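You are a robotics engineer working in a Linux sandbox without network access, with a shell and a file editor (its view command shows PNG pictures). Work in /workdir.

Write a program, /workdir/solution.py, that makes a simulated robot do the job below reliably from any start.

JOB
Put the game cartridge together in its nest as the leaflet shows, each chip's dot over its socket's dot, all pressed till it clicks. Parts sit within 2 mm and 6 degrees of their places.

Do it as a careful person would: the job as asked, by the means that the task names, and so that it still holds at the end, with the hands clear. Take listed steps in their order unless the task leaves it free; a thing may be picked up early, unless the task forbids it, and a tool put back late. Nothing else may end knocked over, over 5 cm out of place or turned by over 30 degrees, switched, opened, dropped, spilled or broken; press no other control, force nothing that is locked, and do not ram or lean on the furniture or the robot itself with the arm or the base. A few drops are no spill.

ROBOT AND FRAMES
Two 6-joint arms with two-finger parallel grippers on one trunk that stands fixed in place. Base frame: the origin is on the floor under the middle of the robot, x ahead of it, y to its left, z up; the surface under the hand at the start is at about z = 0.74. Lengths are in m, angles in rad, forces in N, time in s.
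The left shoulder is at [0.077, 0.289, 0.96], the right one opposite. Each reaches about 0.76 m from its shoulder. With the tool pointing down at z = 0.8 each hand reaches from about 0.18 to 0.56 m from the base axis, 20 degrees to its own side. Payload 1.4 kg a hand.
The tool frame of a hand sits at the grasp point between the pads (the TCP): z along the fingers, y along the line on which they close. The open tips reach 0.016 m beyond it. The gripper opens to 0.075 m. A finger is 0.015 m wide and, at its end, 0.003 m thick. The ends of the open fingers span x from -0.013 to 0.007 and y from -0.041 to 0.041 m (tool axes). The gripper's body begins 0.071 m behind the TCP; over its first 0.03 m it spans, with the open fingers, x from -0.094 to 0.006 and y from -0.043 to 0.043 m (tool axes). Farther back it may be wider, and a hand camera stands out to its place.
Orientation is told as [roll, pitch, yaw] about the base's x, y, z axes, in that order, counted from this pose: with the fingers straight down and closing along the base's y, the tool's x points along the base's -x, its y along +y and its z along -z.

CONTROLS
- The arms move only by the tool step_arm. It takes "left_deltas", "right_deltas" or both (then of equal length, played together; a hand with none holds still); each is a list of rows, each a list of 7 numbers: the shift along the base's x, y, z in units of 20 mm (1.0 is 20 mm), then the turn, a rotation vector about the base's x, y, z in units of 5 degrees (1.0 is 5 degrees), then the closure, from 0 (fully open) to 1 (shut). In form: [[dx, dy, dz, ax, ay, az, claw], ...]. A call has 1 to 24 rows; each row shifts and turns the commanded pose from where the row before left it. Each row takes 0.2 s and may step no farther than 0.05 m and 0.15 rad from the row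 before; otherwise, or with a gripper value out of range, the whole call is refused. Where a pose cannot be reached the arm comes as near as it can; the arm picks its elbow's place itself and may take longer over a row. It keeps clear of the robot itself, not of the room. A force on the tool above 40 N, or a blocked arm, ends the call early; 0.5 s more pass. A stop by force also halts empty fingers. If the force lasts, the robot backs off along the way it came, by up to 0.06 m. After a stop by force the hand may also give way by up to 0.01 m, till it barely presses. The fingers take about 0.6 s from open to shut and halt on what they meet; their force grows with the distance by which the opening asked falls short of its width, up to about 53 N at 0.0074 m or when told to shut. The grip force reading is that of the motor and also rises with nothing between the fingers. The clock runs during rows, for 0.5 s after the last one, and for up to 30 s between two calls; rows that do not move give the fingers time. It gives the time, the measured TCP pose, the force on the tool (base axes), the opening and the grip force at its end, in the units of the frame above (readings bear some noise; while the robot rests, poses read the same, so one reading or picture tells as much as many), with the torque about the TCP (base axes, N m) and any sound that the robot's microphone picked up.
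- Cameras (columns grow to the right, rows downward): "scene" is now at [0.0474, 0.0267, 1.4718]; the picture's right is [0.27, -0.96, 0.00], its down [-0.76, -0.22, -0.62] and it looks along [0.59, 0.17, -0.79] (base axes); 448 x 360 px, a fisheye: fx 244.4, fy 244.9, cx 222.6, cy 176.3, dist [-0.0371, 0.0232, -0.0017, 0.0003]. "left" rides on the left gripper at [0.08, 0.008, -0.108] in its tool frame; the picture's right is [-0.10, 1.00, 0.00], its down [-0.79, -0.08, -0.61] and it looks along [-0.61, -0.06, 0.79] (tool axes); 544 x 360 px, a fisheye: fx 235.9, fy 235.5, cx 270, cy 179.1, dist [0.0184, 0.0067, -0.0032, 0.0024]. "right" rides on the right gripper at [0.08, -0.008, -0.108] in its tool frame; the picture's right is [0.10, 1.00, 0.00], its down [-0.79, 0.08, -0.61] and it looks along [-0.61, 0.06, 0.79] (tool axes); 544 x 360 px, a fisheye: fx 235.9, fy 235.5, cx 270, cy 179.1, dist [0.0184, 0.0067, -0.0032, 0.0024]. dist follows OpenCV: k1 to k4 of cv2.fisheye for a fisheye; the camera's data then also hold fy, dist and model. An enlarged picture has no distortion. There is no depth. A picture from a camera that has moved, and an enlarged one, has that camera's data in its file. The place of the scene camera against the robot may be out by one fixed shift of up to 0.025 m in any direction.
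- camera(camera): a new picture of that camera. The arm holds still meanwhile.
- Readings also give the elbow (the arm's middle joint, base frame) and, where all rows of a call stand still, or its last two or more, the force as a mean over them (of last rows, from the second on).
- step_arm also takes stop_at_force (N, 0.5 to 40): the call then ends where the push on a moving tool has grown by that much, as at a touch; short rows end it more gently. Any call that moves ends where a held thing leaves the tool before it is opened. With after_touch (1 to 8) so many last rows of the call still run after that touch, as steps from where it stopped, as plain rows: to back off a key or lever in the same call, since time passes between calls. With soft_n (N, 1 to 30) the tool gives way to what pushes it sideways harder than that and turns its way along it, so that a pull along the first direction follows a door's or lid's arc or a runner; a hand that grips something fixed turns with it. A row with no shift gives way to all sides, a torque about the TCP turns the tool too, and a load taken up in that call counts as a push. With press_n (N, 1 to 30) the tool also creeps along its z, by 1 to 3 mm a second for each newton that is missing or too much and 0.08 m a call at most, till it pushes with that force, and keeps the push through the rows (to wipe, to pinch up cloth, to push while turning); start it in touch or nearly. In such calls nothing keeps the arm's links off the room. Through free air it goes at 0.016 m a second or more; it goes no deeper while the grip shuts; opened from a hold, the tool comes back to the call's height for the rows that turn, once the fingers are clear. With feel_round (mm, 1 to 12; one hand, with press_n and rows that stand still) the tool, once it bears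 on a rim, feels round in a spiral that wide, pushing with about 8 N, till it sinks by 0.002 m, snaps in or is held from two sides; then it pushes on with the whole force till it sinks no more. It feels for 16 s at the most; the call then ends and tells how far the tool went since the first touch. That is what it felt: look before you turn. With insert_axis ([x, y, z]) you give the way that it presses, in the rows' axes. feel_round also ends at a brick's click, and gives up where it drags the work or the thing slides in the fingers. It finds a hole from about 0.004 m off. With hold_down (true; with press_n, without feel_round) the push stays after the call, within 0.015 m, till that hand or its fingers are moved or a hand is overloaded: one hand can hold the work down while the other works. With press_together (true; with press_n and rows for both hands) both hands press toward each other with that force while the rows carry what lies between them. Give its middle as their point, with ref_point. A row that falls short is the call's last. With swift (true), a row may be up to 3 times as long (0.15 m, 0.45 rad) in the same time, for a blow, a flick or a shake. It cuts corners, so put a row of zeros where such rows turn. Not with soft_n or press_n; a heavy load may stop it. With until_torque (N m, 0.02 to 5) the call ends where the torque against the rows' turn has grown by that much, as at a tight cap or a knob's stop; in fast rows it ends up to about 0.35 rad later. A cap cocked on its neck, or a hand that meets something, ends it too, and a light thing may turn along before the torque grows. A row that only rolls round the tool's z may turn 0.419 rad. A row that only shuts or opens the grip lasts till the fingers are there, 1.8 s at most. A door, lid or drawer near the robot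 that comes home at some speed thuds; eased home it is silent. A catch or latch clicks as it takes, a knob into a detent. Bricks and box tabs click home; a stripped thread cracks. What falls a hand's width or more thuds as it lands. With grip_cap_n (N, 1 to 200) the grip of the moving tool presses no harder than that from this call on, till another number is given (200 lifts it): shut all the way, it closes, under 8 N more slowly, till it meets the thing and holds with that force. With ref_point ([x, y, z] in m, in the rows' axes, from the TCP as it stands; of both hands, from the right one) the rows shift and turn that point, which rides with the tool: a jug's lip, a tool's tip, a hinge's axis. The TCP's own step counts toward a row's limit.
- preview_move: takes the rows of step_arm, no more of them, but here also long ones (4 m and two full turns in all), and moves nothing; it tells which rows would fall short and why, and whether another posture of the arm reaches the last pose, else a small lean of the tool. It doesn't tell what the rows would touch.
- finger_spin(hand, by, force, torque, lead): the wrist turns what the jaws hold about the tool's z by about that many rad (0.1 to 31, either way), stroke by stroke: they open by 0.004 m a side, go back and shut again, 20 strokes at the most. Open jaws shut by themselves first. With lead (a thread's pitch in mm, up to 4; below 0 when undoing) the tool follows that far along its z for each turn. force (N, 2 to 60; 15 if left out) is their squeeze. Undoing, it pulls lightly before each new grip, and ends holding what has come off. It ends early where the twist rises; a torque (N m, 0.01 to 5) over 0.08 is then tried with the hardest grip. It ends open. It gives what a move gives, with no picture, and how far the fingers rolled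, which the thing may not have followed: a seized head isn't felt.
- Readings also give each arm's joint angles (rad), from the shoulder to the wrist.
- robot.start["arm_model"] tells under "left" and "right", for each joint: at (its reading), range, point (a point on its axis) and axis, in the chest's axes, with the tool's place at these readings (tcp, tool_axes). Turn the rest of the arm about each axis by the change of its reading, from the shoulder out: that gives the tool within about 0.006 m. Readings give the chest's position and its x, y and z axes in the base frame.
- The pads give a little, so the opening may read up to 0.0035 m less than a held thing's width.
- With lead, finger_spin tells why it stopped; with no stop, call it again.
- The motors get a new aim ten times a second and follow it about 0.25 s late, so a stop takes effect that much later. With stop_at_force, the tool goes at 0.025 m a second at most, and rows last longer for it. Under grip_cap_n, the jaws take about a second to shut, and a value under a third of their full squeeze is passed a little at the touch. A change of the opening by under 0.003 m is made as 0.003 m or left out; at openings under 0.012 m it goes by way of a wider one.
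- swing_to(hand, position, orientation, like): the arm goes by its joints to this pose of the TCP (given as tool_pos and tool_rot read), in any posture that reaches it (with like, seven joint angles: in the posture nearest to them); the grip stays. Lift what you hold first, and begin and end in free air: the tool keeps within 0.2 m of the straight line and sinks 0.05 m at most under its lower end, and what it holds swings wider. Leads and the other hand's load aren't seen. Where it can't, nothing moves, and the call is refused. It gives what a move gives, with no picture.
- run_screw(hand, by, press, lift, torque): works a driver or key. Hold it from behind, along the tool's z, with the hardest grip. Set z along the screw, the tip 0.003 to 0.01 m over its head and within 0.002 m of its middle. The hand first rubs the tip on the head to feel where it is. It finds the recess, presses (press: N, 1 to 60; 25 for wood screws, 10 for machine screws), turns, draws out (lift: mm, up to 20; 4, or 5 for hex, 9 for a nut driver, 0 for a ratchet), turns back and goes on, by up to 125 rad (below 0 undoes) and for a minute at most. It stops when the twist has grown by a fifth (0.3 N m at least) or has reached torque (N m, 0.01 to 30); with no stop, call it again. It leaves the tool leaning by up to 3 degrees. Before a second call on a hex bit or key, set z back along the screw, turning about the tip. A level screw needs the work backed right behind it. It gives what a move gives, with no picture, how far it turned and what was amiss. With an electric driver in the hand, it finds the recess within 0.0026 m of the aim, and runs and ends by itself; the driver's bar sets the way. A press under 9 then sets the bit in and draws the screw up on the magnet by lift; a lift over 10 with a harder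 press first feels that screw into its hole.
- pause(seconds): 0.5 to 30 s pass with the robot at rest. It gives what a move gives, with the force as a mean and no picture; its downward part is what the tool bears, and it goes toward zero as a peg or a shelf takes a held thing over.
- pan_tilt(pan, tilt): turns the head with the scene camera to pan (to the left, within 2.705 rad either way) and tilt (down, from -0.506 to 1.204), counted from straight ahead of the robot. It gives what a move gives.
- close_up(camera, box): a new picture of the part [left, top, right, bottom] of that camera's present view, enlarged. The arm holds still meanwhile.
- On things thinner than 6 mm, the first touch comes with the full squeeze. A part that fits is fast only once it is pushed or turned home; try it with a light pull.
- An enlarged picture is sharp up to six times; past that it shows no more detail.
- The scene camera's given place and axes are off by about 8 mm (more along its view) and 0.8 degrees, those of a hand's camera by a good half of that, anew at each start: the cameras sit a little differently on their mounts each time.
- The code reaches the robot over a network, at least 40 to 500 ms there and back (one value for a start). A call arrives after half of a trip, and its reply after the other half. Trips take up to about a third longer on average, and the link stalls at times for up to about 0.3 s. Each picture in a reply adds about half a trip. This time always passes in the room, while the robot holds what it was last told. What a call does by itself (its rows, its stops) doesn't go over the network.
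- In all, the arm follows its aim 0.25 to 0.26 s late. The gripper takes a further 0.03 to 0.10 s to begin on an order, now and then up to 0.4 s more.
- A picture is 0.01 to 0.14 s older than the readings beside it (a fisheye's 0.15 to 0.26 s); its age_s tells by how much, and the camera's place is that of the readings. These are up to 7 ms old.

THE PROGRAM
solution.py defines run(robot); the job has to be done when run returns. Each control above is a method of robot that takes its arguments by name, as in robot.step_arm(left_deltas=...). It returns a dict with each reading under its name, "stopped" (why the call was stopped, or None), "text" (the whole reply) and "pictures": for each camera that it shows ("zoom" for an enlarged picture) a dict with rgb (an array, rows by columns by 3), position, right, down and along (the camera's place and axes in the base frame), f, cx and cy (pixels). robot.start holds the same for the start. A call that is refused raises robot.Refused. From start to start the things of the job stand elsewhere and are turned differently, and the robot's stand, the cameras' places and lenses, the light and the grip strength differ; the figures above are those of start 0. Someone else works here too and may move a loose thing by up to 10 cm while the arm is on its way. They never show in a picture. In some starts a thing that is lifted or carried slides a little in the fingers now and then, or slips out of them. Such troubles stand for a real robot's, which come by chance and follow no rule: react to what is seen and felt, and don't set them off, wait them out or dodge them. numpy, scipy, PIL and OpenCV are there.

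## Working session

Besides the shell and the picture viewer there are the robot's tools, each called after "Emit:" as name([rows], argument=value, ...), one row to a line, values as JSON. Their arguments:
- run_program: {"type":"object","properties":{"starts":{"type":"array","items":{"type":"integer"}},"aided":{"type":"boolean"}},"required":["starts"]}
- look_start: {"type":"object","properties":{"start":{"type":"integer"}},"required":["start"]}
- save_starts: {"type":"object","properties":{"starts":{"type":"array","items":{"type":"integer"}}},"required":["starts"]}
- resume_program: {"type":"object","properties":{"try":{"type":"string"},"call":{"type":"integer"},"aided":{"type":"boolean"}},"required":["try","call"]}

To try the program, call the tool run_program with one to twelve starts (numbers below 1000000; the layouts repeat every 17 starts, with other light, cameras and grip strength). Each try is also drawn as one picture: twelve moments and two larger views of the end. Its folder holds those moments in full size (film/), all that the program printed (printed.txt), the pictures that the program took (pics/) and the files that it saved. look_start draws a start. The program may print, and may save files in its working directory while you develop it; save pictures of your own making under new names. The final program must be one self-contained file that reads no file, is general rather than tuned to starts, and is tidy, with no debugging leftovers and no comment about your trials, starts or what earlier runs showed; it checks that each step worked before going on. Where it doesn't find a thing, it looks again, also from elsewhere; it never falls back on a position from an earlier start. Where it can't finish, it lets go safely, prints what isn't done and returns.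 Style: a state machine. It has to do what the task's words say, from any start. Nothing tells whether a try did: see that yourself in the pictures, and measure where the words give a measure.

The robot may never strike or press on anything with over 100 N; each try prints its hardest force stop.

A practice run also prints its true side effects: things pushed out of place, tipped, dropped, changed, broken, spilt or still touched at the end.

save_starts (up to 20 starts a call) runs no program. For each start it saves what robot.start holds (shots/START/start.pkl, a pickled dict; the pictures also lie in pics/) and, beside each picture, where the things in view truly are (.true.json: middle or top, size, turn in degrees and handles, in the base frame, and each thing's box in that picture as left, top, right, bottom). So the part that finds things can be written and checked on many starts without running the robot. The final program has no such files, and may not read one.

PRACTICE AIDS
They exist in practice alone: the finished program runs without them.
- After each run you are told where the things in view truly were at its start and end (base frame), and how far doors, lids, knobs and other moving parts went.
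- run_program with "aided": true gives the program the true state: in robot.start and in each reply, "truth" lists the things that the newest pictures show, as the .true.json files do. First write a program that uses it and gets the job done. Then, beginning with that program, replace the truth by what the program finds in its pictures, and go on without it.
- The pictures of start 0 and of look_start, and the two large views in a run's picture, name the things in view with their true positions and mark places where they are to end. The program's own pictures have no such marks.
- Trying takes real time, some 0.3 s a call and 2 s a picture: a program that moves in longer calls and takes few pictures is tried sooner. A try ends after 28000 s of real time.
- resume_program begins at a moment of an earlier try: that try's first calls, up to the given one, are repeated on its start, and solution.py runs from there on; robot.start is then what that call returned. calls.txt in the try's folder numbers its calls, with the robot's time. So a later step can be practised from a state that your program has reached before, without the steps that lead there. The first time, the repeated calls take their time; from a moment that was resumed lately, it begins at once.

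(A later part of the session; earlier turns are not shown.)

```bash
cd /workdir && cat src/c_*.py src/d_*.py
```

```text
# ---------------------------------------------------------------- fitting shapes to pictures

def camera_pose(picture):
    left, _, right = np.linalg.svd(np.c_[picture["right"], picture["down"], picture["along"]])
    return pose(1000 * np.array(picture["position"]), left @ right)


def slopes(image, blur):
    smooth = cv2.GaussianBlur(image.astype(np.float32), (0, 0), blur)
    return cv2.Sobel(smooth, -1, 1, 0) / 8, cv2.Sobel(smooth, -1, 0, 1) / 8


def sample(image, pixels, method=cv2.INTER_LINEAR):
    return cv2.remap(image, pixels.astype(np.float32), None, method, borderMode=cv2.BORDER_REPLICATE)


class Fit:
    """The motion that lays a shape on a picture, and how well it then agrees with it."""

    def __init__(self, motion, information=np.zeros((6, 6)), matched=0, seen=0, support=0.0):
        self.motion, self.information, self.matched, self.seen = motion, information, matched, seen
        self.support = support  # like matched, but a faint edge counts for less
        self.quality = matched / max(seen, 20)


class View:
    """An enlarged picture, with the pose of its camera."""

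    DIRECTIONS = 16

    def __init__(self, picture, camera):
        self.rgb, self.camera = picture["rgb"], camera
        self.focal, self.middle = picture["f"], np.array([picture["cx"], picture["cy"]])
        self.registered = False
        self.covered = np.zeros(self.rgb.shape[:2], np.uint8)
        self.slopes = {blur: slopes(self.rgb, blur) for blur in (1.0, 1.6)}

    def project(self, points):
        local = (points - self.camera[:3, 3]) @ self.camera[:3, :3]
        return local[..., :2] / np.maximum(local[..., 2:], 1) * self.focal + self.middle

    def cover(self, corners, margin=3):
        """Leaves out the part of the picture that a convex body hides."""
        hull = cv2.convexHull(np.round(self.project(corners)).astype(np.int32))
        cv2.fillConvexPoly(self.covered, hull, 1)
        cv2.polylines(self.covered, [hull], True, 1, 2 * margin)

    def clear(self, pixels):
        size = np.array(self.rgb.shape[1::-1])
        held = np.clip(pixels, 0, size - 1).astype(int)
        inside = ((pixels > 4) & (pixels < size - 5)).all(-1)
        return inside & (self.covered[held[..., 1], held[..., 0]] == 0)

    def hidden(self, points, solids, inset=0.1):
        """Which of the points lie behind one of the solids, (shape, pose) pairs, by at least the inset."""
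        hidden = np.zeros(len(points), bool)
        for solid, place in solids:
            starts = carry(inverse(place), points)[:, None]
            rays = carry(inverse(place), self.camera[:3, 3]) - starts + 1e-9
            low, high = (solid.boxes[:, 0] + inset - starts) / rays, (solid.boxes[:, 1] - inset - starts) / rays
            enter, leave = np.minimum(low, high).max(2), np.maximum(low, high).min(2)
            hidden |= (leave > np.maximum(enter, 0) + 1e-3).any(1)
        return hidden

    def unhidden(self, shape, frame, solids):
        """The edges of a shape that none of the solids hides."""
        return Shape().include(shape, frame, ~self.hidden(carry(frame, shape.points), solids))

    def find_edges(self, points, tangents, shades, reach):
        """For each point, the picture's edge nearest to it, sought across its direction."""
        pixels = self.project(points)
        along = self.project(points + 0.1 * tangents) - pixels
        normals = np.c_[along[:, 1], -along[:, 0]] / (np.linalg.norm(along, axis=1)[:, None] + 1e-9)
        offsets = np.arange(-reach - 1, reach + 1.01, 0.5)
        grid = pixels[:, None] + offsets[:, None] * normals[:, None]
        dx, dy = (sample(s, grid, cv2.INTER_CUBIC) for s in self.slopes[1.0 if reach < 6 else 1.6])
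        nx, ny = normals[:, None, :1], normals[:, None, 1:]
        across, askew = dx * nx + dy * ny, dx * ny - dy * nx
        strength = np.sqrt((across ** 2).mean(2))
        before, here, after = strength[:, :-2], strength[:, 1:-1], strength[:, 2:]
        fitting = (across.sum(2) * shades[:, None] >= 0) & (strength > 1.5 * np.sqrt((askew ** 2).mean(2)))
        peaks = (here >= before) & (here > after) & (here > 1.2) & fitting[:, 1:-1]
        merit = peaks * np.sqrt(here) * np.exp(-0.5 * (offsets[1:-1] / (0.6 * reach)) ** 2)
        best = np.arange(len(points)), merit.argmax(1)
        bend = before[best] - 2 * here[best] + after[best] - 1e-9
        offset = offsets[1:-1][best[1]] + np.clip(0.25 * (before[best] - after[best]) / bend, -0.5, 0.5)
        found = pixels + offset[:, None] * normals
        seen = self.clear(pixels)
        weights = here[best] / (here[best] + 4) * (merit[best] > 0) * seen * self.clear(found)
        return found, normals, weights, seen

    def fit(self, edges, centre, doubt, guess=np.eye(4), reaches=(7, 5, 4, 3, 2, 2)):
        """Moves the edges about the centre, within the doubt (a covariance), onto the picture's."""
        if len(edges.points) < 10:
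            return Fit(guess)
        prior, motion, axes = np.linalg.inv(doubt), guess, self.camera[:3, :3]
        for reach in reaches:
            found, normals, weights, seen = self.find_edges(
                carry(motion, edges.points), edges.tangents @ motion[:3, :3].T, edges.shades, reach)
            for _ in range(3):
                points, pivot = carry(motion, edges.points), carry(motion, centre)
                local = (points - self.camera[:3, 3]) @ axes
                depth = np.maximum(local[:, 2:], 1)
                errors = ((self.project(points) - found) * normals).sum(1)
                push = np.c_[normals, -(normals * local[:, :2] / depth).sum(1)] * self.focal / depth @ axes.T
                jacobian = np.c_[push, np.cross(points - pivot, push)]
                trust = weights / (1 + (errors / (0.3 * reach)) ** 2)
                information = jacobian.T @ (jacobian * trust[:, None])
                moved = np.r_[pivot - centre, rotation_vector(motion[:3, :3])]
                step = np.linalg.solve(information + prior, -jacobian.T @ (trust * errors) - prior @ moved)
                motion = twist(step, pivot) @ motion
        return Fit(motion, information, int(((np.abs(errors) < 1) & (weights > 0)).sum()), int(seen.sum()),
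                   (weights / (1 + (errors / 2) ** 2)).sum())

    def edge_maps(self, corner, cells, cell):
        """Seen from above on the corner's level: the strength of edges, by direction and shade."""
        rows, columns = np.mgrid[0:cells[0], 0:cells[1]]
        pixels = self.project(corner + cell * np.dstack([rows, columns, 0 * rows]))
        footprint = cell * self.focal / np.linalg.norm(corner - self.camera[:3, 3])
        dy, dx = slopes(sample(cv2.GaussianBlur(self.rgb, (0, 0), 0.35 * footprint), pixels), 0.8)
        total = (dx ** 2 + dy ** 2).mean(2) + 1
        clear, widen, maps = self.clear(pixels), np.ones((3, 3), np.uint8), {}
        half = self.DIRECTIONS // 2
        for k in range(half):
            across = dx * np.float32(np.cos(k * np.pi / half)) + dy * np.float32(np.sin(k * np.pi / half))
            power = (across ** 2).mean(2)
            strength = np.sqrt(power) / (np.sqrt(power) + 4) * (power / total) ** 3
            rising = across.sum(2) > 0
            for keys, keep in ((((k, 0), (k + half, 0)), 1), (((k, 1), (k + half, -1)), rising),
                               (((k, -1), (k + half, 1)), ~rising)):
                layer = (strength * keep).astype(np.float32)
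                layer = 0.5 * (layer + cv2.dilate(layer, widen))
                layer = (layer - 0.7 * cv2.blur(layer, (11, 11))) * clear
                maps.update(dict.fromkeys(keys, layer))
        return maps

    def search(self, edges, guesses, reach, cell, count=3):
        """The best few of the guesses (motions of the edges), each also shifted level by up to reach."""
        if len(edges.points) < 10:
            return []
        chosen = np.linspace(0, len(edges.points) - 1, min(len(edges.points), 160)).astype(int)
        eye, plane = self.camera[:3, 3], np.median(edges.points[:, 2])

        def flatten(points):
            return (eye + (points - eye) * (plane - eye[2]) / (points[..., 2:] - eye[2]))[..., :2]

        points = np.array([carry(guess, edges.points[chosen]) for guess in guesses])
        tangents = np.array([edges.tangents[chosen] @ guess[:3, :3].T for guess in guesses])
        flat = flatten(points)
        along = flatten(points + 0.1 * tangents) - flat
        bins = np.round(np.arctan2(along[..., 0], -along[..., 1]) * self.DIRECTIONS / (2 * np.pi))
        bins = bins.astype(int) % self.DIRECTIONS
        steps = np.ceil(np.ones(2) * reach / cell).astype(int)
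        origin = flat.min((0, 1))
        starts = np.round((flat - origin) / cell).astype(int)
        size = 2 * steps + 1
        maps = self.edge_maps(np.r_[origin - steps * cell, plane], starts.max((0, 1)) + size, cell)
        ranked = []
        for guess, corners, directions, places in zip(guesses, starts, bins, points):
            score = np.zeros(size, np.float32)
            for (i, j), direction, shade in zip(corners, directions, edges.shades[chosen]):
                score += maps[direction, shade][i:i + size[0], j:j + size[1]]
            for _ in range(2):
                peak = np.array(np.unravel_index(score.argmax(), size))
                shift = np.r_[(peak - steps) * cell, 0]
                ranked.append((score.max(), pose(shift) @ guess, places + shift))
                cv2.circle(score, (int(peak[1]), int(peak[0])), 4, -1e3, -1)
        best = []
        for _, motion, places in sorted(ranked, key=lambda entry: -entry[0]):
            if all(np.linalg.norm(places - other, axis=1).mean() > 3 * cell for _, other in best):
                best.append((motion, places))
                if len(best) == count:
                    break
        return [motion for motion, _ in best]


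# ---------------------------------------------------------------- the arms

JOINTS = [0, 1, 3, 4, 5, 6]
WRIST = np.arange(6) >= 3
TCP_TO_TIPS = pose((0, 0, 16))
FULL_OPENING = 75.0
ROW_SHIFT, ROW_TURN, ROWS_PER_CALL = 45.0, 0.14, 24


class Chain:
    """An arm's kinematics in the robot's base frame, for many postures at once."""

    def __init__(self, start, side):
        model, chest = start["arm_model"][side], np.array(start["chest position"])
        self.zero = np.array(model["at"])[JOINTS]
        self.pivots = 1000 * (np.array(model["point"])[JOINTS] + chest)
        axes = np.array(model["axis"])[JOINTS]
        self.axes = axes / np.linalg.norm(axes, axis=1)[:, None]
        left, _, right = np.linalg.svd(np.array(model["tool_axes"]).T)
        self.tips = pose(1000 * (np.array(model["tcp"]) + chest), left @ right) @ TCP_TO_TIPS
        self.low, self.high = np.array(model["range"])[JOINTS].T + [[0.03], [-0.03]]
        self.low[2] = 0.36  # keeps the elbow bent
        self.high[0] = 1.12  # keeps the elbow off the trunk

    def forward(self, angles):
        """The fingertips' poses and their Jacobians."""
        angles = np.asarray(angles)
        frame = np.broadcast_to(np.eye(4), angles.shape[:-1] + (4, 4))
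        axes, pivots = [], []
        for k, (axis, pivot) in enumerate(zip(self.axes, self.pivots)):
            axes.append(frame[..., :3, :3] @ axis)
            pivots.append(frame[..., :3, :3] @ pivot + frame[..., :3, 3])
            spin = np.zeros((4, 4))
            spin[:3, :3], spin[:3, 3] = np.cross(np.eye(3), axis), np.cross(pivot, axis)
            angle = (angles[..., k] - self.zero[k])[..., None, None]
            frame = frame @ (np.eye(4) + np.sin(angle) * spin + (1 - np.cos(angle)) * spin @ spin)
        frame = frame @ self.tips
        axes, pivots = np.stack(axes, -2), np.stack(pivots, -2)
        columns = np.concatenate([np.cross(axes, frame[..., None, :3, 3] - pivots), axes], -1)
        return frame, np.swapaxes(columns, -1, -2)

    def first_guess(self, goals):
        def bearing(vectors):
            return np.arctan2(vectors[..., 1], vectors[..., 0])

        def wrapped(angle):
            return (angle + np.pi) % (2 * np.pi) - np.pi

        upright = np.array([0, 0.7, 1.4, 0.9, np.pi / 2, 0])
        frame, jacobian = self.forward(upright)
        swing = wrapped(bearing(goals[:, :3, 3] - self.pivots[0]) - bearing(frame[:3, 3] - self.pivots[0]))
        roll = wrapped(bearing(goals[:, :3, 1]) - bearing(frame[:3, 1]) - swing)
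        angles = np.tile(upright, (len(goals), 1))
        angles[:, 0], angles[:, 5] = swing * jacobian[5, 0], roll * jacobian[5, 5]
        return angles

    def solve(self, goals, offsets, angles=None):
        """Joint readings for the goals, given the joints' offsets, and whether each is reached."""
        angles = self.first_guess(goals) if angles is None else angles
        scale = np.array([1, 1, 1, 200, 200, 200])
        for _ in range(25):
            frames, jacobians = self.forward(angles + offsets)
            turn = np.cross(frames[:, :3, :3], goals[:, :3, :3], axis=1).sum(2) / 2
            errors = np.c_[goals[:, :3, 3] - frames[:, :3, 3], turn] * scale
            if np.abs(errors).max() < 0.01:
                break
            transposed = np.swapaxes(jacobians, 1, 2) * scale
            normal = transposed @ np.swapaxes(transposed, 1, 2) + 20 * np.eye(6)
            steps = np.linalg.solve(normal, transposed @ errors[..., None])[..., 0]
            steps /= np.maximum(1, np.abs(steps).max(1, keepdims=True) / 0.4)
            angles = np.clip(angles + steps, self.low, self.high)
        return angles, np.abs(errors).max(1) < 0.5


def by_sense(table, way):
    return np.where(way > 0, table[1], table[0])


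class Arm:
    """One arm: where its fingertips truly are, and how to move its soft, sticky joints.

    A Kalman filter holds the errors of the six joint readings and of the base's place
    on the tray (x, y, z, yaw); every picture of known things corrects them.
    """

    # Per joint; where there are two rows, the first is for turning backward.
    USUAL_LAG = np.array([[-7, -26, -11, -14, -11, -11], [7, 17, 9, 7, 11, 10]]) / 1000
    BREAKAWAY = np.array([[0, -15, 0, 0, 0, 0], [0, 5, 0, 0, 0, 0]]) / 1000
    LEAST_STEP = np.array([[4, 25, 7, 7, 4.5, 6], [4, 13, 7, 7, 4.5, 6]]) / 1000
    STEP_SCATTER = np.array([[1.5, 7, 3.5, 3, 2, 2], [1.5, 3.5, 3.5, 3, 2, 2]]) / 1000
    LAG_SCATTER = np.array([3, 6, 6, 5, 3, 3]) / 1000
    STIFFNESS = np.array([80, 80, 80, 40, 10, 10]) * 1000

    def __init__(self, robot, side):
        self.robot, self.side, self.chain = robot, side, Chain(robot.start, side)
        self.read(robot.start)
        self.aim, self.aim_doubt = self.angles, spread(3, 0.7)
        self.closure = 0.0
        self.lag = self.USUAL_LAG.copy()
        self.base = pose((0, 0, -MAT_HEIGHT))
        self.errors = np.zeros(10)
        self.doubt = np.diag(np.r_[0.015, 0.02, 0.02, 0.04, 0.04, 0.04, 20, 20, 8, 0.02] ** 2)
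        self.seen_at = self.angles
        self.camera = None
        self.lost = self.emptied = False
        self.snaps = self.pops = 0

    def read(self, reading):
        """The tool's pose is read more finely than the joints, so it refines their angles."""
        roll, pitch, yaw = np.diag(reading[self.side + "_tool_rot"])
        tool = pose(1000 * np.array(reading[self.side + "_tool_pos"]),
                    rotation(yaw) @ rotation(pitch) @ rotation(roll) @ DOWN)
        coarse = np.array(reading[self.side + "_joint angles"])[JOINTS]
        frame, jacobian = self.chain.forward(coarse)
        self.reading = reading
        self.angles = coarse + np.linalg.lstsq(jacobian, gap(tool @ TCP_TO_TIPS, frame), rcond=1e-4)[0]

    @property
    def opening(self):
        return 1000 * self.reading[self.side + "_gripper_width"]

    def footing(self):
        return pose(self.errors[6:9], rotation((0, 0, self.errors[9]))) @ self.base

    def tips_and_jacobian(self):
        frame, jacobian = self.chain.forward(self.angles + self.errors[:6])
        footing = self.footing()
        return footing @ frame, np.kron(np.eye(2), footing[:3, :3]) @ jacobian

    @property
    def tips(self):
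        return self.tips_and_jacobian()[0]

    def solve(self, goals, angles=None):
        return self.chain.solve(inverse(self.footing()) @ np.array(goals), self.errors[:6], angles)

    # The filter

    def sensitivity(self):
        tips, jacobian = self.tips_and_jacobian()
        swing = np.r_[np.cross((0, 0, 1), tips[:3, 3] - self.errors[6:9]), 0, 0, 1]
        return np.c_[jacobian, np.eye(6)[:, :3], swing]

    def expect(self):
        """The covariance of the fingertips' pose, grown by the way since the last picture."""
        way = np.abs(self.angles - self.seen_at)
        self.seen_at = self.angles
        self.doubt[:6, :6] += np.diag(0.0017 ** 2 + (0.008 * way) ** 2 + (0.005 * np.linalg.norm(way)) ** 2)
        sensitivity = self.sensitivity()
        return sensitivity @ self.doubt @ sensitivity.T

    def correct(self, tips, information):
        sensitivity = self.sensitivity()
        shared = self.doubt @ sensitivity.T
        expected = sensitivity @ shared
        for _ in range(3):
            self.errors += shared @ np.linalg.solve(expected, gap(tips, self.tips))
        self.doubt -= shared @ np.linalg.solve(np.eye(6) + information @ expected, information) @ shared.T
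        self.doubt = (self.doubt + self.doubt.T) / 2

    # Motion

    def send(self, rows, **options):
        self.read(self.robot.step_arm(**{self.side + "_deltas": np.array(rows).tolist()}, **options))
        heard = " ".join(line for line in self.reading["text"].splitlines() if line.startswith("heard"))
        self.snaps += heard.count("snap") + heard.count("click")
        self.pops += heard.count("pop")
        self.emptied |= "left the tool" in (self.reading["stopped"] or "")

    def play(self, aims, rest=1, **options):
        """Leads the joints' aims through the given postures, a row or more for each."""
        rows = []
        for aim in list(aims) + [aims[-1]] * rest:
            for count in itertools.count(1):
                frames = self.chain.forward(np.linspace(self.aim, aim, count + 1))[0] @ inverse(TCP_TO_TIPS)
                steps = np.array([gap(after, before) for before, after in zip(frames, frames[1:])])
                if (np.linalg.norm(steps.reshape(-1, 2, 3), axis=2) < (ROW_SHIFT, ROW_TURN)).all():
                    break
            rows += [np.r_[step[:3] / 20, step[3:] / (5 * DEG), self.closure] for step in steps]
            self.aim = aim
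        for first in range(0, len(rows), ROWS_PER_CALL):
            self.send(rows[first:first + ROWS_PER_CALL], **options)
            if self.reading["stopped"] or "out of reach" in self.reading["text"]:
                self.aim, self.aim_doubt, self.lag = self.angles, spread(8, 1.5), self.USUAL_LAG.copy()
                return False
        return True

    def follow(self, postures, free=True):
        """Takes the joints through the postures, leading each by what friction holds it back.

        A longer way begins with a row that only takes up this slack, so that all joints start together.
        """
        origin = self.angles
        way = np.diff(np.vstack([origin, postures]), axis=0)
        turning = np.abs(way) > 1e-4
        aims = postures + np.where(turning, by_sense(self.lag, way), self.lag.mean(0))
        if len(aims) > 1:
            aims[0] += by_sense(self.BREAKAWAY, way[0]) * (way.sum(0) * np.sign(way[0]) > 0.012)
            aims = np.vstack([aims[0] - way[0], aims])
        done = self.play(aims)
        if done and free:
            self.learn_lag(self.angles - origin, way[-1] * turning[-1], way.sum(0))
        return done

    def learn_aim(self, turned, last_way):
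        """The motors' true aim is not told. The joints that turned show it by how far they trail."""
        frame, jacobian = self.chain.forward(self.angles)
        effect = np.linalg.pinv(jacobian)
        effect[:, 3:] = effect[:, 3:] @ frame[:3, :3]
        shared = self.aim_doubt @ effect[turned].T
        gain = shared @ np.linalg.inv(effect[turned] @ shared + np.diag(self.LAG_SCATTER[turned] ** 2))
        surprise = self.aim - self.angles - by_sense(self.lag, last_way)
        self.aim = self.aim - effect @ gain @ surprise[turned]
        self.aim_doubt += spread(0.05, 0.01) - gain @ shared.T

    def learn_lag(self, moved, last_way, whole_way):
        self.learn_aim((np.abs(moved) > 0.006) & (moved * last_way > 0), last_way)
        for joint in np.flatnonzero(last_way):
            sense = int(last_way[joint] > 0)
            if abs(moved[joint]) > 0.003:
                surprise = np.clip((self.aim - self.angles)[joint] - self.lag[sense, joint], -0.015, 0.015)
                self.lag[:, joint] += 0.1 * surprise
                self.lag[sense, joint] += 0.2 * surprise
            elif abs(whole_way[joint]) > 0.99 * self.LEAST_STEP[sense, joint]:
                self.lag[:, joint] += 0.1 * self.USUAL_LAG[sense, joint]
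                self.lag[sense, joint] += 0.2 * self.USUAL_LAG[sense, joint]
        self.lag = np.clip(self.lag, self.USUAL_LAG - 0.018, self.USUAL_LAG + 0.018)

    def way_to(self, goal, end, speed):
        """Postures up to the end: along a straight line, or, for a swing, at its height."""
        start, origin = self.angles, self.tips
        way = gap(goal, origin)
        count = int(np.ceil(max(1, np.linalg.norm(way[:3]) / (0.2 * speed), 1.25 * np.abs(end - start).max() / ROW_TURN)))
        shares = np.r_[np.arange(1, count), count - 0.25, count][:, None] / count
        postures, line = start + shares * (end - start), origin[:3, 3] + shares * way[:3]
        frames = self.footing() @ self.chain.forward(postures + self.errors[:6])[0]
        frames[:, :3, 3] = line
        straight, reached = self.solve(frames, postures)
        if reached.all() and np.linalg.norm(way[3:]) < 0.3:
            return straight
        lifting = np.array([0, 1, 0, -1, 0, 0])
        for _ in range(3):
            frames, jacobians = self.chain.forward(postures + self.errors[:6])
            short = line[:, 2] - (self.footing() @ frames)[:, 2, 3]
            postures = postures + np.outer(short / (jacobians[:, 2] @ lifting), lifting)
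        return np.clip(postures, self.chain.low, self.chain.high)

    def move(self, goal, speed=150, free=True):
        """Tells whether the hand got to the goal. If it is stopped, it goes back the way it came."""
        (end,), (reached,) = self.solve([goal])
        if not reached:
            return False
        postures = np.vstack([self.angles, self.way_to(goal, end, speed)])
        if self.follow(postures[1:], free):
            return True
        if not self.emptied:
            self.follow(postures[np.abs(postures - self.angles).sum(1).argmin()::-1])
        return False

    def best_step(self, wanted, tolerance):
        """The joints' step that best makes a small shift and turn, and the scaled error that it leaves.

        A sticky joint makes no step below its least one, but for the wrist's, which overshoot and come back.
        """
        weighted, target = tolerance @ self.tips_and_jacobian()[1], tolerance @ wanted
        best_cost, best = np.inf, None
        for chosen in list(itertools.product((False, True), repeat=6))[1:]:
            moving, step = np.array(chosen), np.zeros(6)
            step[moving] = np.linalg.lstsq(weighted[:, moving], target, rcond=None)[0]
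            step = np.sign(step) * np.maximum(np.abs(step), by_sense(self.LEAST_STEP, step)) * ~WRIST
            step[moving & WRIST] = np.linalg.lstsq(weighted[:, moving & WRIST], target - weighted @ step, rcond=None)[0]
            scatter = weighted * by_sense(self.STEP_SCATTER, step) * moving
            cost = ((weighted @ step - target) ** 2).sum() + (scatter ** 2).sum()
            if cost < best_cost:
                best_cost, best = cost, step
        return best, np.linalg.norm(weighted @ best - target)

    def nudge(self, step):
        goal = np.clip(self.angles + step, self.chain.low, self.chain.high)
        least = by_sense(self.LEAST_STEP, step)
        overshoot = (step + 1.5 * np.sign(step) * least) * (np.abs(step) < least)
        if overshoot.any() and not self.follow((self.angles + overshoot)[None]):
            return False
        return self.follow(np.where(step, goal, self.angles)[None])

    def slant(self):
        """How the fingertips shift and turn for each mm that the shoulder alone lifts them."""
        column = self.tips_and_jacobian()[1][:, 1]
        return column / column[2]

    def sink(self, depth):
        """Down by the shoulder alone, which lets no other joint's friction spoil the way."""
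        step = np.eye(6)[1] * -depth / self.tips_and_jacobian()[1][2, 1]
        first = self.angles + np.where(step > 0, self.lag[1], self.lag.mean(0))
        return self.play([first + share * step for share in (0.4, 0.6, 0.8, 1)])

    def push(self, force):
        """Bears straight down, by the joints' stiffness, with about this force (N)."""
        jacobian = self.tips_and_jacobian()[1]
        self.doubt[:6, :6] += np.eye(6) * (0.0001 * force) ** 2
        return self.play([self.angles + self.lag.mean(0) - force * jacobian[2] / self.STIFFNESS], 2)

    def ease(self):
        """Lets the joints' aims go slack, so that the hand stays put. If this were sudden, it would jump."""
        rest, slack = self.angles + self.lag.mean(0), 0.2 * (self.lag[1] - self.lag[0])
        self.play(np.linspace(self.aim, np.clip(self.aim, rest - slack, rest + slack), 5)[1:])

    def set_opening(self, opening, **options):
        self.closure = float(np.clip(1 - opening / FULL_OPENING, 0, 1))
        self.play([self.aim], **options)
```

```bash
cd /workdir && cat src/e_*.py
```

```text
# ---------------------------------------------------------------- what stands where

NEAR_BOX, MIDDLE_BOX, WIDE_BOX = [180, 55, 360, 235], [162, 20, 378, 236], [130, 0, 410, 280]
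UNSURE = 6.0 ** 2


def steps_within(limit, step):
    count = min(3, round(limit / step))
    return step * np.arange(-count, count + 1)


def thinned(heights, step):
    kept = []
    for height in heights:
        if not kept or height > kept[-1] + step:
            kept.append(height)
    return kept


class Trouble(Exception):
    """A step did not work."""


class Part:
    """A part of the cartridge, and what is known of its place.

    On its way down it meets its seat's rim at the height `rim` above the seat; once inside, it is
    let go at the height `catch`, and then pressed home. It looks the same at so many `turns`.
    The pads reach `depth` (a value and its tolerance) below its top. A part that would jump off
    its seat as the fingers open is `pressed_in_hand`.
    """

    def __init__(self, name, shape, size, holder, seat, rim, catch, depth, turns=1, grip_offsets=(0,),
                 pressed_in_hand=False):
        self.name, self.shape, self.size = name, shape, np.array(size)
        self.seat, self.rim, self.catch, self.turns = seat, rim, catch, turns
        (self.grip_depth, self.grip_play), self.grip_offsets = depth, grip_offsets
        self.pressed_in_hand = pressed_in_hand
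        self.likely_at = holder
        self.pose = self.doubt = None
        self.measured = False
        self.hand = self.in_hand = self.taken_from = None
        self.clicked = self.seated = False

    @property
    def top(self):
        return carry(self.pose, (0, 0, self.size[2]))

    @property
    def radius(self):
        return np.hypot(*self.size[:2]) / 2

    @property
    def is_large(self):
        return self.radius > 40

    @property
    def box(self):
        """The part of a hand camera's view that shows it in the hand, with something beyond it."""
        return MIDDLE_BOX if self.is_large else NEAR_BOX

    @property
    def is_plain(self):
        """Without marks, a wrong pose can match its picture well."""
        return self.turns > 1

    @property
    def is_round(self):
        return self.turns > 4


def make_parts():
    """The parts in the leaflet's order. Seats are on the board, but for its own and the shell's."""
    return [
        Part("board", board_shape(), (51, 90, 1.6), BOARD_FOAM, level(0, 0, 11.5), 5.0, 3.5, (2.7, 0.55)),
        Part("game chip", chip_shape(13.86, 40.4, 16, 7.89, 17.92, 31.77), (15.8, 40.4, CHIP_HEIGHT),
             PADS[0], level(13.5, 8, 2.6), 3.4, 1.5, (4.3, 0.7)),
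        Part("save chip", chip_shape(13.86, 30.3, 12, 7.89, 12.83, 21.63), (15.8, 30.3, CHIP_HEIGHT),
             PADS[1], level(-13.5, 13, 2.6), 3.4, 1.5, (4.3, 0.7)),
        Part("lock chip", chip_shape(6.5, 20.1, 8, 4.11, 7.75), (8.2, 20.1, CHIP_HEIGHT),
             PADS[2], level(-13, -11.5, 2.6, 90), 3.4, 1.5, (4.3, 0.7)),
        Part("coin cell", cell_shape(), (19.6, 19.6, 3.1), CELL_POST, level(13, -28, 2.8), 3.6, 2.4, (3.4, 0.55),
             turns=12),
        Part("tin shield", shield_shape(), (18.1, 20.05, 5.1), SHIELD_BLOCK, level(-14, -30.5, 1.6), 2.8, 1.4,
             (4.4, 0.7), turns=2, grip_offsets=(0, 2), pressed_in_hand=True),
        Part("front shell", front_shape(), (58, 100, 12), None, level(0, 0, 13.8), 3.8, 2.2, (7.5, 1.2),
             grip_offsets=(0, -18, 18)),
    ]


class Bench:
    """The tray and its parts, and the looking that keeps their places up to date."""

    def __init__(self, robot):
        self.robot, self.tray, self.parts = robot, tray_shape(), make_parts()
        self.back_shape, self.back_pose = back_shape(), np.eye(4)
        self.arms = [Arm(robot, side) for side in ("left", "right")]
        self.head = None

    @property
    def snaps(self):
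        return sum(arm.snaps for arm in self.arms)

    @property
    def pops(self):
        return sum(arm.pops for arm in self.arms)

    def seat_of(self, part):
        """The part's place in the cartridge; of several like turns, the one nearest to how it lies."""
        board, shell = self.parts[0], self.parts[-1]
        seat = (self.back_pose if part in (board, shell) else board.pose) @ part.seat
        return max((seat @ level(0, 0, 0, 360 * k / part.turns) for k in range(part.turns)),
                   key=lambda turned: turned[:3, 0] @ part.pose[:3, 0])

    def solids(self, without=None):
        placed = [part for part in self.parts if part.pose is not None and part is not without]
        return [(self.tray, np.eye(4)), (self.back_shape, self.back_pose)] + [(part.shape, part.pose) for part in placed]

    def edges_of(self, view, shape, frame):
        edges = view.unhidden(shape, frame, self.solids())
        return Shape().include(edges, chosen=view.clear(view.project(edges.points)))

    def landmarks(self, view, without=None):
        solids = self.solids(without)
        edges = view.unhidden(mat_shape(view.camera[:3, 3]).include(self.tray), np.eye(4), solids)
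        edges.include(view.unhidden(self.back_shape, self.back_pose, solids))
        for part in self.parts:
            if part.measured and part is not without:
                edges.include(view.unhidden(part.shape, part.pose, solids))
        return edges

    def enlarge(self, camera, box):
        return self.robot.close_up(camera=camera, box=box)["pictures"]["zoom"]

    # The head's camera

    def head_view(self, point, half_width):
        """An enlarged picture around a point on the tray."""
        lens = self.robot.start["pictures"]["scene"]
        ray = carry(inverse(self.head), point)
        off_axis = np.hypot(ray[0], ray[1]) + 1e-9
        middle = np.array([lens["cx"], lens["cy"]]) + lens["f"] * np.arctan2(off_axis, ray[2]) * ray[:2] / off_axis
        half = lens["f"] * half_width / np.linalg.norm(ray)
        middle = np.clip(middle, half, np.array(lens["rgb"].shape[1::-1]) - half)
        return View(self.enlarge("scene", np.r_[middle - half, middle + half].round().astype(int).tolist()), self.head)

    def find_tray(self, pan):
        self.robot.pan_tilt(pan=pan, tilt=1.08)
        picture = self.enlarge("scene", [114, 70, 334, 290])
        given = camera_pose(picture)
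        ahead = given[:3, 3] + given[:3, 2] * (MAT_HEIGHT - given[2, 3]) / given[2, 2]
        view = View(picture, inverse(pose(ahead)) @ given)
        edges = view.unhidden(back_shape().include(self.tray), np.eye(4), self.solids())
        guesses = view.search(edges, [level(0, 0, 0, yaw) for yaw in range(-44, 45, 2)], 260, 2.5)
        fits = [view.fit(edges, np.zeros(3), spread((400, 400, 20), (1, 1, 40)), guess) for guess in guesses]
        self.head = inverse(max(fits, key=lambda fit: fit.matched).motion) @ view.camera
        view = self.head_view((-25, -45, 0), 135)
        self.register(view, np.zeros(3), spread(15, 1.5))
        self.head = view.camera
        seen = given @ inverse(self.head)
        for arm in self.arms:
            arm.base = inverse(level(seen[0, 3], seen[1, 3], MAT_HEIGHT, yaw_of(seen)))
        return view.registered

    def search_tray(self, part):
        """Poses on and around the tray at which the head's camera sees something like the part, best first."""
        if part.is_large:
            middles, reach, cell = itertools.product([-30], (-185, 185), [0]), np.array([210, 200]), 2.0
        else:
            middles, reach, cell = itertools.product((-135, 30), range(-280, 281, 140), [0]), np.array([90, 80]), 0.9
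        found = []
        for middle in middles:
            view = self.head_view(middle, reach.max() + 20)
            view.cover(np.array([(LEAFLET_FOOT + LEAFLET_LEAN * z, y, z) for y in (-220, 220) for z in (10, 270)]))
            self.mask_others(view, part)
            found += self.seek(view, part, middle, reach, cell)
        return [place for place, fit in sorted(found, key=lambda entry: -entry[1].support) if fit.quality > 0.4]

    def mask_others(self, view, part):
        """Leaves the small parts out of the search for another part."""
        corners = np.array(list(itertools.product((-0.5, 0.5), (-0.5, 0.5), (0, 1))))
        for other in self.parts[1:-1]:
            if other is not part:
                view.cover(carry(pose(other.likely_at) if other.pose is None else other.pose, corners * other.size), 1)

    # The hands' cameras

    def register(self, view, centre, doubt):
        """Corrects the view's camera so that the known things lie where it shows them."""
        edges = self.landmarks(view)
        pixels, size = view.project(edges.points), view.rgb.shape[0]
        edges = Shape().include(edges, chosen=(np.abs(pixels - size / 2) < 0.6 * size).all(1))
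        inside = Shape().include(edges, chosen=view.clear(view.project(edges.points)))
        fit, rich = view.fit(edges, centre, doubt), len(inside.points) > 80
        for slack, good_enough in (0, 0.7 if np.trace(doubt) < 4 else 2), (4, 0.6 * rich), (12, 0.55 * rich):
            if fit.quality < good_enough:
                wider = doubt + spread(slack, slack / 4)
                reach, rise, yaw = np.sqrt([wider[0, 0] + wider[1, 1], wider[2, 2], wider[5, 5]])
                guesses = [twist(np.array([0, 0, z, 0, 0, a]), centre)
                           for z in steps_within(2 * rise, 5) for a in steps_within(2 * yaw, 0.03)]
                for guess in view.search(inside, guesses, 6 + 3 * reach, 1.0 if reach < 10 else 1.5):
                    other = view.fit(edges, centre, wider, guess, (14, 10, 7, 5, 4, 3, 2, 2))
                    fit = other if other.matched > fit.matched else fit
        surprising = (np.abs(carry(fit.motion, centre) - centre) > 5 * np.sqrt(np.diag(doubt)[:3])).any()
        view.registered = fit.quality > (0.9 if not rich and np.trace(doubt) > UNSURE else 0.62 if surprising else 0.45)
        if view.registered:
            view.camera = inverse(fit.motion) @ view.camera
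        return fit

    def calibrate(self, arm):
        """Finds where the hand's camera sits, from the fingers in its picture."""
        picture, upright = self.enlarge(arm.side, NEAR_BOX), pose(axes=DOWN)
        view = View(picture, upright @ inverse(arm.chain.forward(arm.angles)[0]) @ camera_pose(picture))
        edges = Shape().include(fingers_shape(arm.opening), upright)
        guesses = view.search(edges, [pose((0, 0, z)) for z in range(-16, 17, 4)], 22, 0.7)
        fit = max((view.fit(edges, np.zeros(3), spread(8, 0.5), guess) for guess in guesses),
                  key=lambda fit: fit.matched)
        note("mount", fit.quality)
        if fit.quality > 0.6:
            arm.camera = upright @ inverse(fit.motion) @ view.camera

    def look(self, arm, box=NEAR_BOX):
        """A picture from the hand, which corrects the hand's place if it shows known things."""
        doubt = arm.expect()
        if box is not WIDE_BOX and (arm.lost or np.trace(doubt) > UNSURE / 3):
            self.look(arm, WIDE_BOX)
            doubt = arm.expect()
        tips = arm.tips
        view = View(self.enlarge(arm.side, box), tips @ arm.camera)
        for side, heights in itertools.product((-1, 1), ((-0.3, 27), (27, 85))):
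            view.cover(carry(tips, finger_corners(side, arm.opening, heights)))
        view.cover(carry(tips, list(itertools.product((7, -90), (-65, 65), (-80, -100)))))
        self.carry_along(arm)
        fit = self.register(view, tips[:3, 3], doubt)
        arm.lost = not view.registered
        if view.registered:
            arm.correct(view.camera @ inverse(arm.camera), fit.information)
            self.carry_along(arm)
        return view

    def carry_along(self, arm):
        for part in self.parts:
            if part.hand is arm:
                part.pose = arm.tips @ part.in_hand

    def refit(self, view, part):
        """Corrects a part's pose within its doubt. Tells how well it then matches the picture."""
        edges = self.edges_of(view, part.shape, part.pose)
        depths = steps_within(1.5 * np.sqrt(part.doubt[2, 2]), 1.5)
        fits = [view.fit(edges, part.top, part.doubt, pose(depth * part.doubt[:3, 2] / part.doubt[2, 2]))
                for depth in depths]
        fit = max(fits, key=lambda fit: fit.support)
        if fit.quality > 0.4:
            part.pose = fit.motion @ part.pose
        return fit.quality

    def follow_cartridge(self, view):
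        """The back shell has some play in the nest, and takes the fitted parts with it."""
        fitted = [part for part in self.parts if part.seated]
        edges = self.edges_of(view, self.back_shape, self.back_pose)
        for part in fitted:
            edges.include(self.edges_of(view, part.shape, part.pose))
        middle, play = self.parts[0].seat[:3, 3], spread((0.5, 0.5, 0.01), (0.01, 0.01, 0.4))
        cartridge = view.fit(edges, middle, play)
        nest = view.fit(self.edges_of(view, self.tray, np.eye(4)), middle, play)
        if min(nest.matched, cartridge.matched) > 80:
            shift = inverse(nest.motion) @ cartridge.motion
            view.camera = inverse(nest.motion) @ view.camera
            self.back_pose = shift @ self.back_pose
            for part in fitted:
                part.pose = shift @ part.pose
        note("back", nest.matched, cartridge.matched, gap(self.back_pose, np.eye(4))[[0, 1, 5]] * U[[0, 1, 5]])

    def may_lie_at(self, view, part, place):
        """The part can't lie under known things, nor where the picture shows the edges that it would hide."""
        top = carry(place, (0, 0, part.size[2]))
        if max(self.levels_near(top, 0.1, part)) > top[2]:
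            return False
        edges = self.landmarks(view, part)
        under = view.hidden(edges.points, [(part.shape, place)], np.array([1.5, 1.5, 0.1]))
        if not under.any():
            return True
        _, _, weights, seen = view.find_edges(edges.points[under], edges.tangents[under], edges.shades[under], 2)
        note("through", seen.sum(), weights[seen].mean() if seen.any() else 0)
        return seen.sum() < (100 if part.is_large else 16) or weights[seen].mean() < 0.58

    def lies_in_seat(self, view, part):
        """Whether the part lies inside its seat's rim. If so, its pose is corrected."""
        seat, before = self.seat_of(part), part.pose
        play = 0.1 if part.clicked else 0.3
        fits = []
        for height in 0, part.catch, part.rim:
            part.pose = raised(seat, height)
            edges = self.edges_of(view, part.shape, part.pose)
            fits.append((view.fit(edges, part.top, spread((play, play, 1.5), (1, 1, 1))), part.pose))
        best, start = max(fits, key=lambda entry: entry[0].quality)
        turns = [twist(np.r_[0, 0, 0, 0, 0, yaw * DEG], part.top) for yaw in range(-15, 16, 5)]
        for guess in [] if part.clicked else view.search(edges, turns, 9, 0.6):
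            other = view.fit(edges, part.top, spread((5, 5, 1), (3, 3, 8)), guess)
            if other.quality > best.quality + 0.15:
                best, start = other, part.pose
        offset = gap(best.motion @ start, seat)
        note("rest", best.quality, offset * U, part.clicked)
        inside = (best.quality > 0.45 and np.hypot(*offset[:2]) < (1.3 if part.clicked or part.is_large else 0.9) and offset[2] < part.rim
                  and np.hypot(*offset[3:5]) < 7 * DEG and (abs(offset[5]) < 5 * DEG or part.is_round)
                  and (part.clicked or self.may_lie_at(view, part, best.motion @ start)))
        part.pose = best.motion @ start if inside else before
        return inside

    def levels_near(self, point, reach, without):
        """The heights of what a part could lie on near this point."""
        inside = np.minimum(point[:2] - MAT_LOW, MAT_HIGH - point[:2]).min()
        heights = {height for height, near in ((0, inside > -reach), (TABLE, inside < reach)) if near}
        for shape, place in self.solids(without):
            local = carry(inverse(place), point)[:2]
            near = (np.maximum(shape.boxes[:, 0, :2] - local, local - shape.boxes[:, 1, :2]) < reach).all(1)
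            heights |= set(np.round(place[2, 3] + shape.boxes[near, 1, 2], 1))
        return sorted(height for height in heights if height < 30)

    def find_near(self, view, part, point, reach):
        """The part's pose near a point, if it is there. On a holder, a poorer match will do."""
        point = np.array(point, float)
        found = []
        for height in thinned(self.levels_near(point, reach, part), 2.5):
            found += self.seek(view, part, np.r_[point[:2], height], reach, 1.0 if part.is_large else 0.6)
        found.sort(key=lambda entry: -entry[1].support)
        if not found:
            return None
        part.doubt = spread((0.6, 0.6, 0.15), (0.05, 0.05, 0.7))
        for (place, fit), holder in itertools.product(found, PADS + (BOARD_FOAM, CELL_POST, SHIELD_BLOCK)):
            if (np.linalg.norm(place[:3, 3] - holder) < 5 and fit.support > 0.75 * found[0][1].support
                    and fit.quality > 0.5):
                place, quality = self.lay_on(view, part, place, holder[2])
                note("seek", reach, quality, "holder")
                return place if quality > 0.6 else None
        place = found[0][0]
        heights = self.levels_near(place[:3, 3], part.radius, part)
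        place, quality = max((self.lay_on(view, part, place, height) for height in heights), key=lambda entry: entry[1])
        if len(heights) > 1:
            loose = [self.settle(view, part, start, spread((3, 3, 2), (6, 6, 5)), (12, 9, 7, 5, 4, 3, 2, 2))
                     for start, _ in found[:4]]
            tilted, gain = max(loose, key=lambda entry: entry[1])
            note("tilted", quality, gain, tilt_of(tilted), tilted[:3, 3])
            if gain > quality + (0.12 if quality > 0.85 else 0):
                # A leaning part may be anywhere on its line of sight.
                place, quality, ray = tilted, gain, tilted[:3, 3] - view.camera[:3, 3]
                part.doubt += spread(0, (4, 4, 2))
                part.doubt[:3, :3] += np.outer(ray, ray) * (3 / ray[2]) ** 2
        note("seek", reach, quality, np.r_[place[:3, 3], yaw_of(place), tilt_of(place)])
        return place if quality > 0.72 else None

    def lay_on(self, view, part, place, height):
        """The pose and match of the part if it lies level at this height, on the same line of sight."""
        top, eye = carry(place, (0, 0, part.size[2])), view.camera[:3, 3]
        top = eye + (top - eye) * (height + part.size[2] - eye[2]) / (top[2] - eye[2])
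        return self.settle(view, part, level(*top[:2], height, yaw_of(place)), spread((2, 2, 0.05), (0.05, 0.05, 3)))

    def settle(self, view, part, place, doubt, reaches=(5, 4, 3, 2, 2)):
        edges = view.unhidden(part.shape, place, [(part.shape, place)])
        fit = view.fit(edges, carry(place, (0, 0, part.size[2])), doubt, reaches=reaches)
        place = fit.motion @ place
        return place, self.may_lie_at(view, part, place) * fit.matched / max(fit.seen, 0.6 * len(edges.points))

    def seek(self, view, part, point, reach, cell):
        """Poses of a level part near a point, turned any way, with their fits."""
        frame = pose(point)
        edges = Shape().include(part.shape, frame)
        step = min(6, np.degrees(2.5 * cell / (part.size[1] / 2)))
        guesses = [frame @ level(0, 0, 0, yaw) @ inverse(frame) for yaw in np.arange(0, 360 / part.turns, step)]
        found = []
        for guess in view.search(edges, guesses, reach, cell, 4):
            place = guess @ frame
            fit = view.fit(view.unhidden(part.shape, place, [(part.shape, place)]), place[:3, 3],
                           spread((3, 3, 0.3), (0.3, 0.3, 5)), reaches=(5, 4, 3, 2, 2))
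            if self.may_lie_at(view, part, fit.motion @ place):
                found.append((fit.motion @ place, fit))
        return found
```

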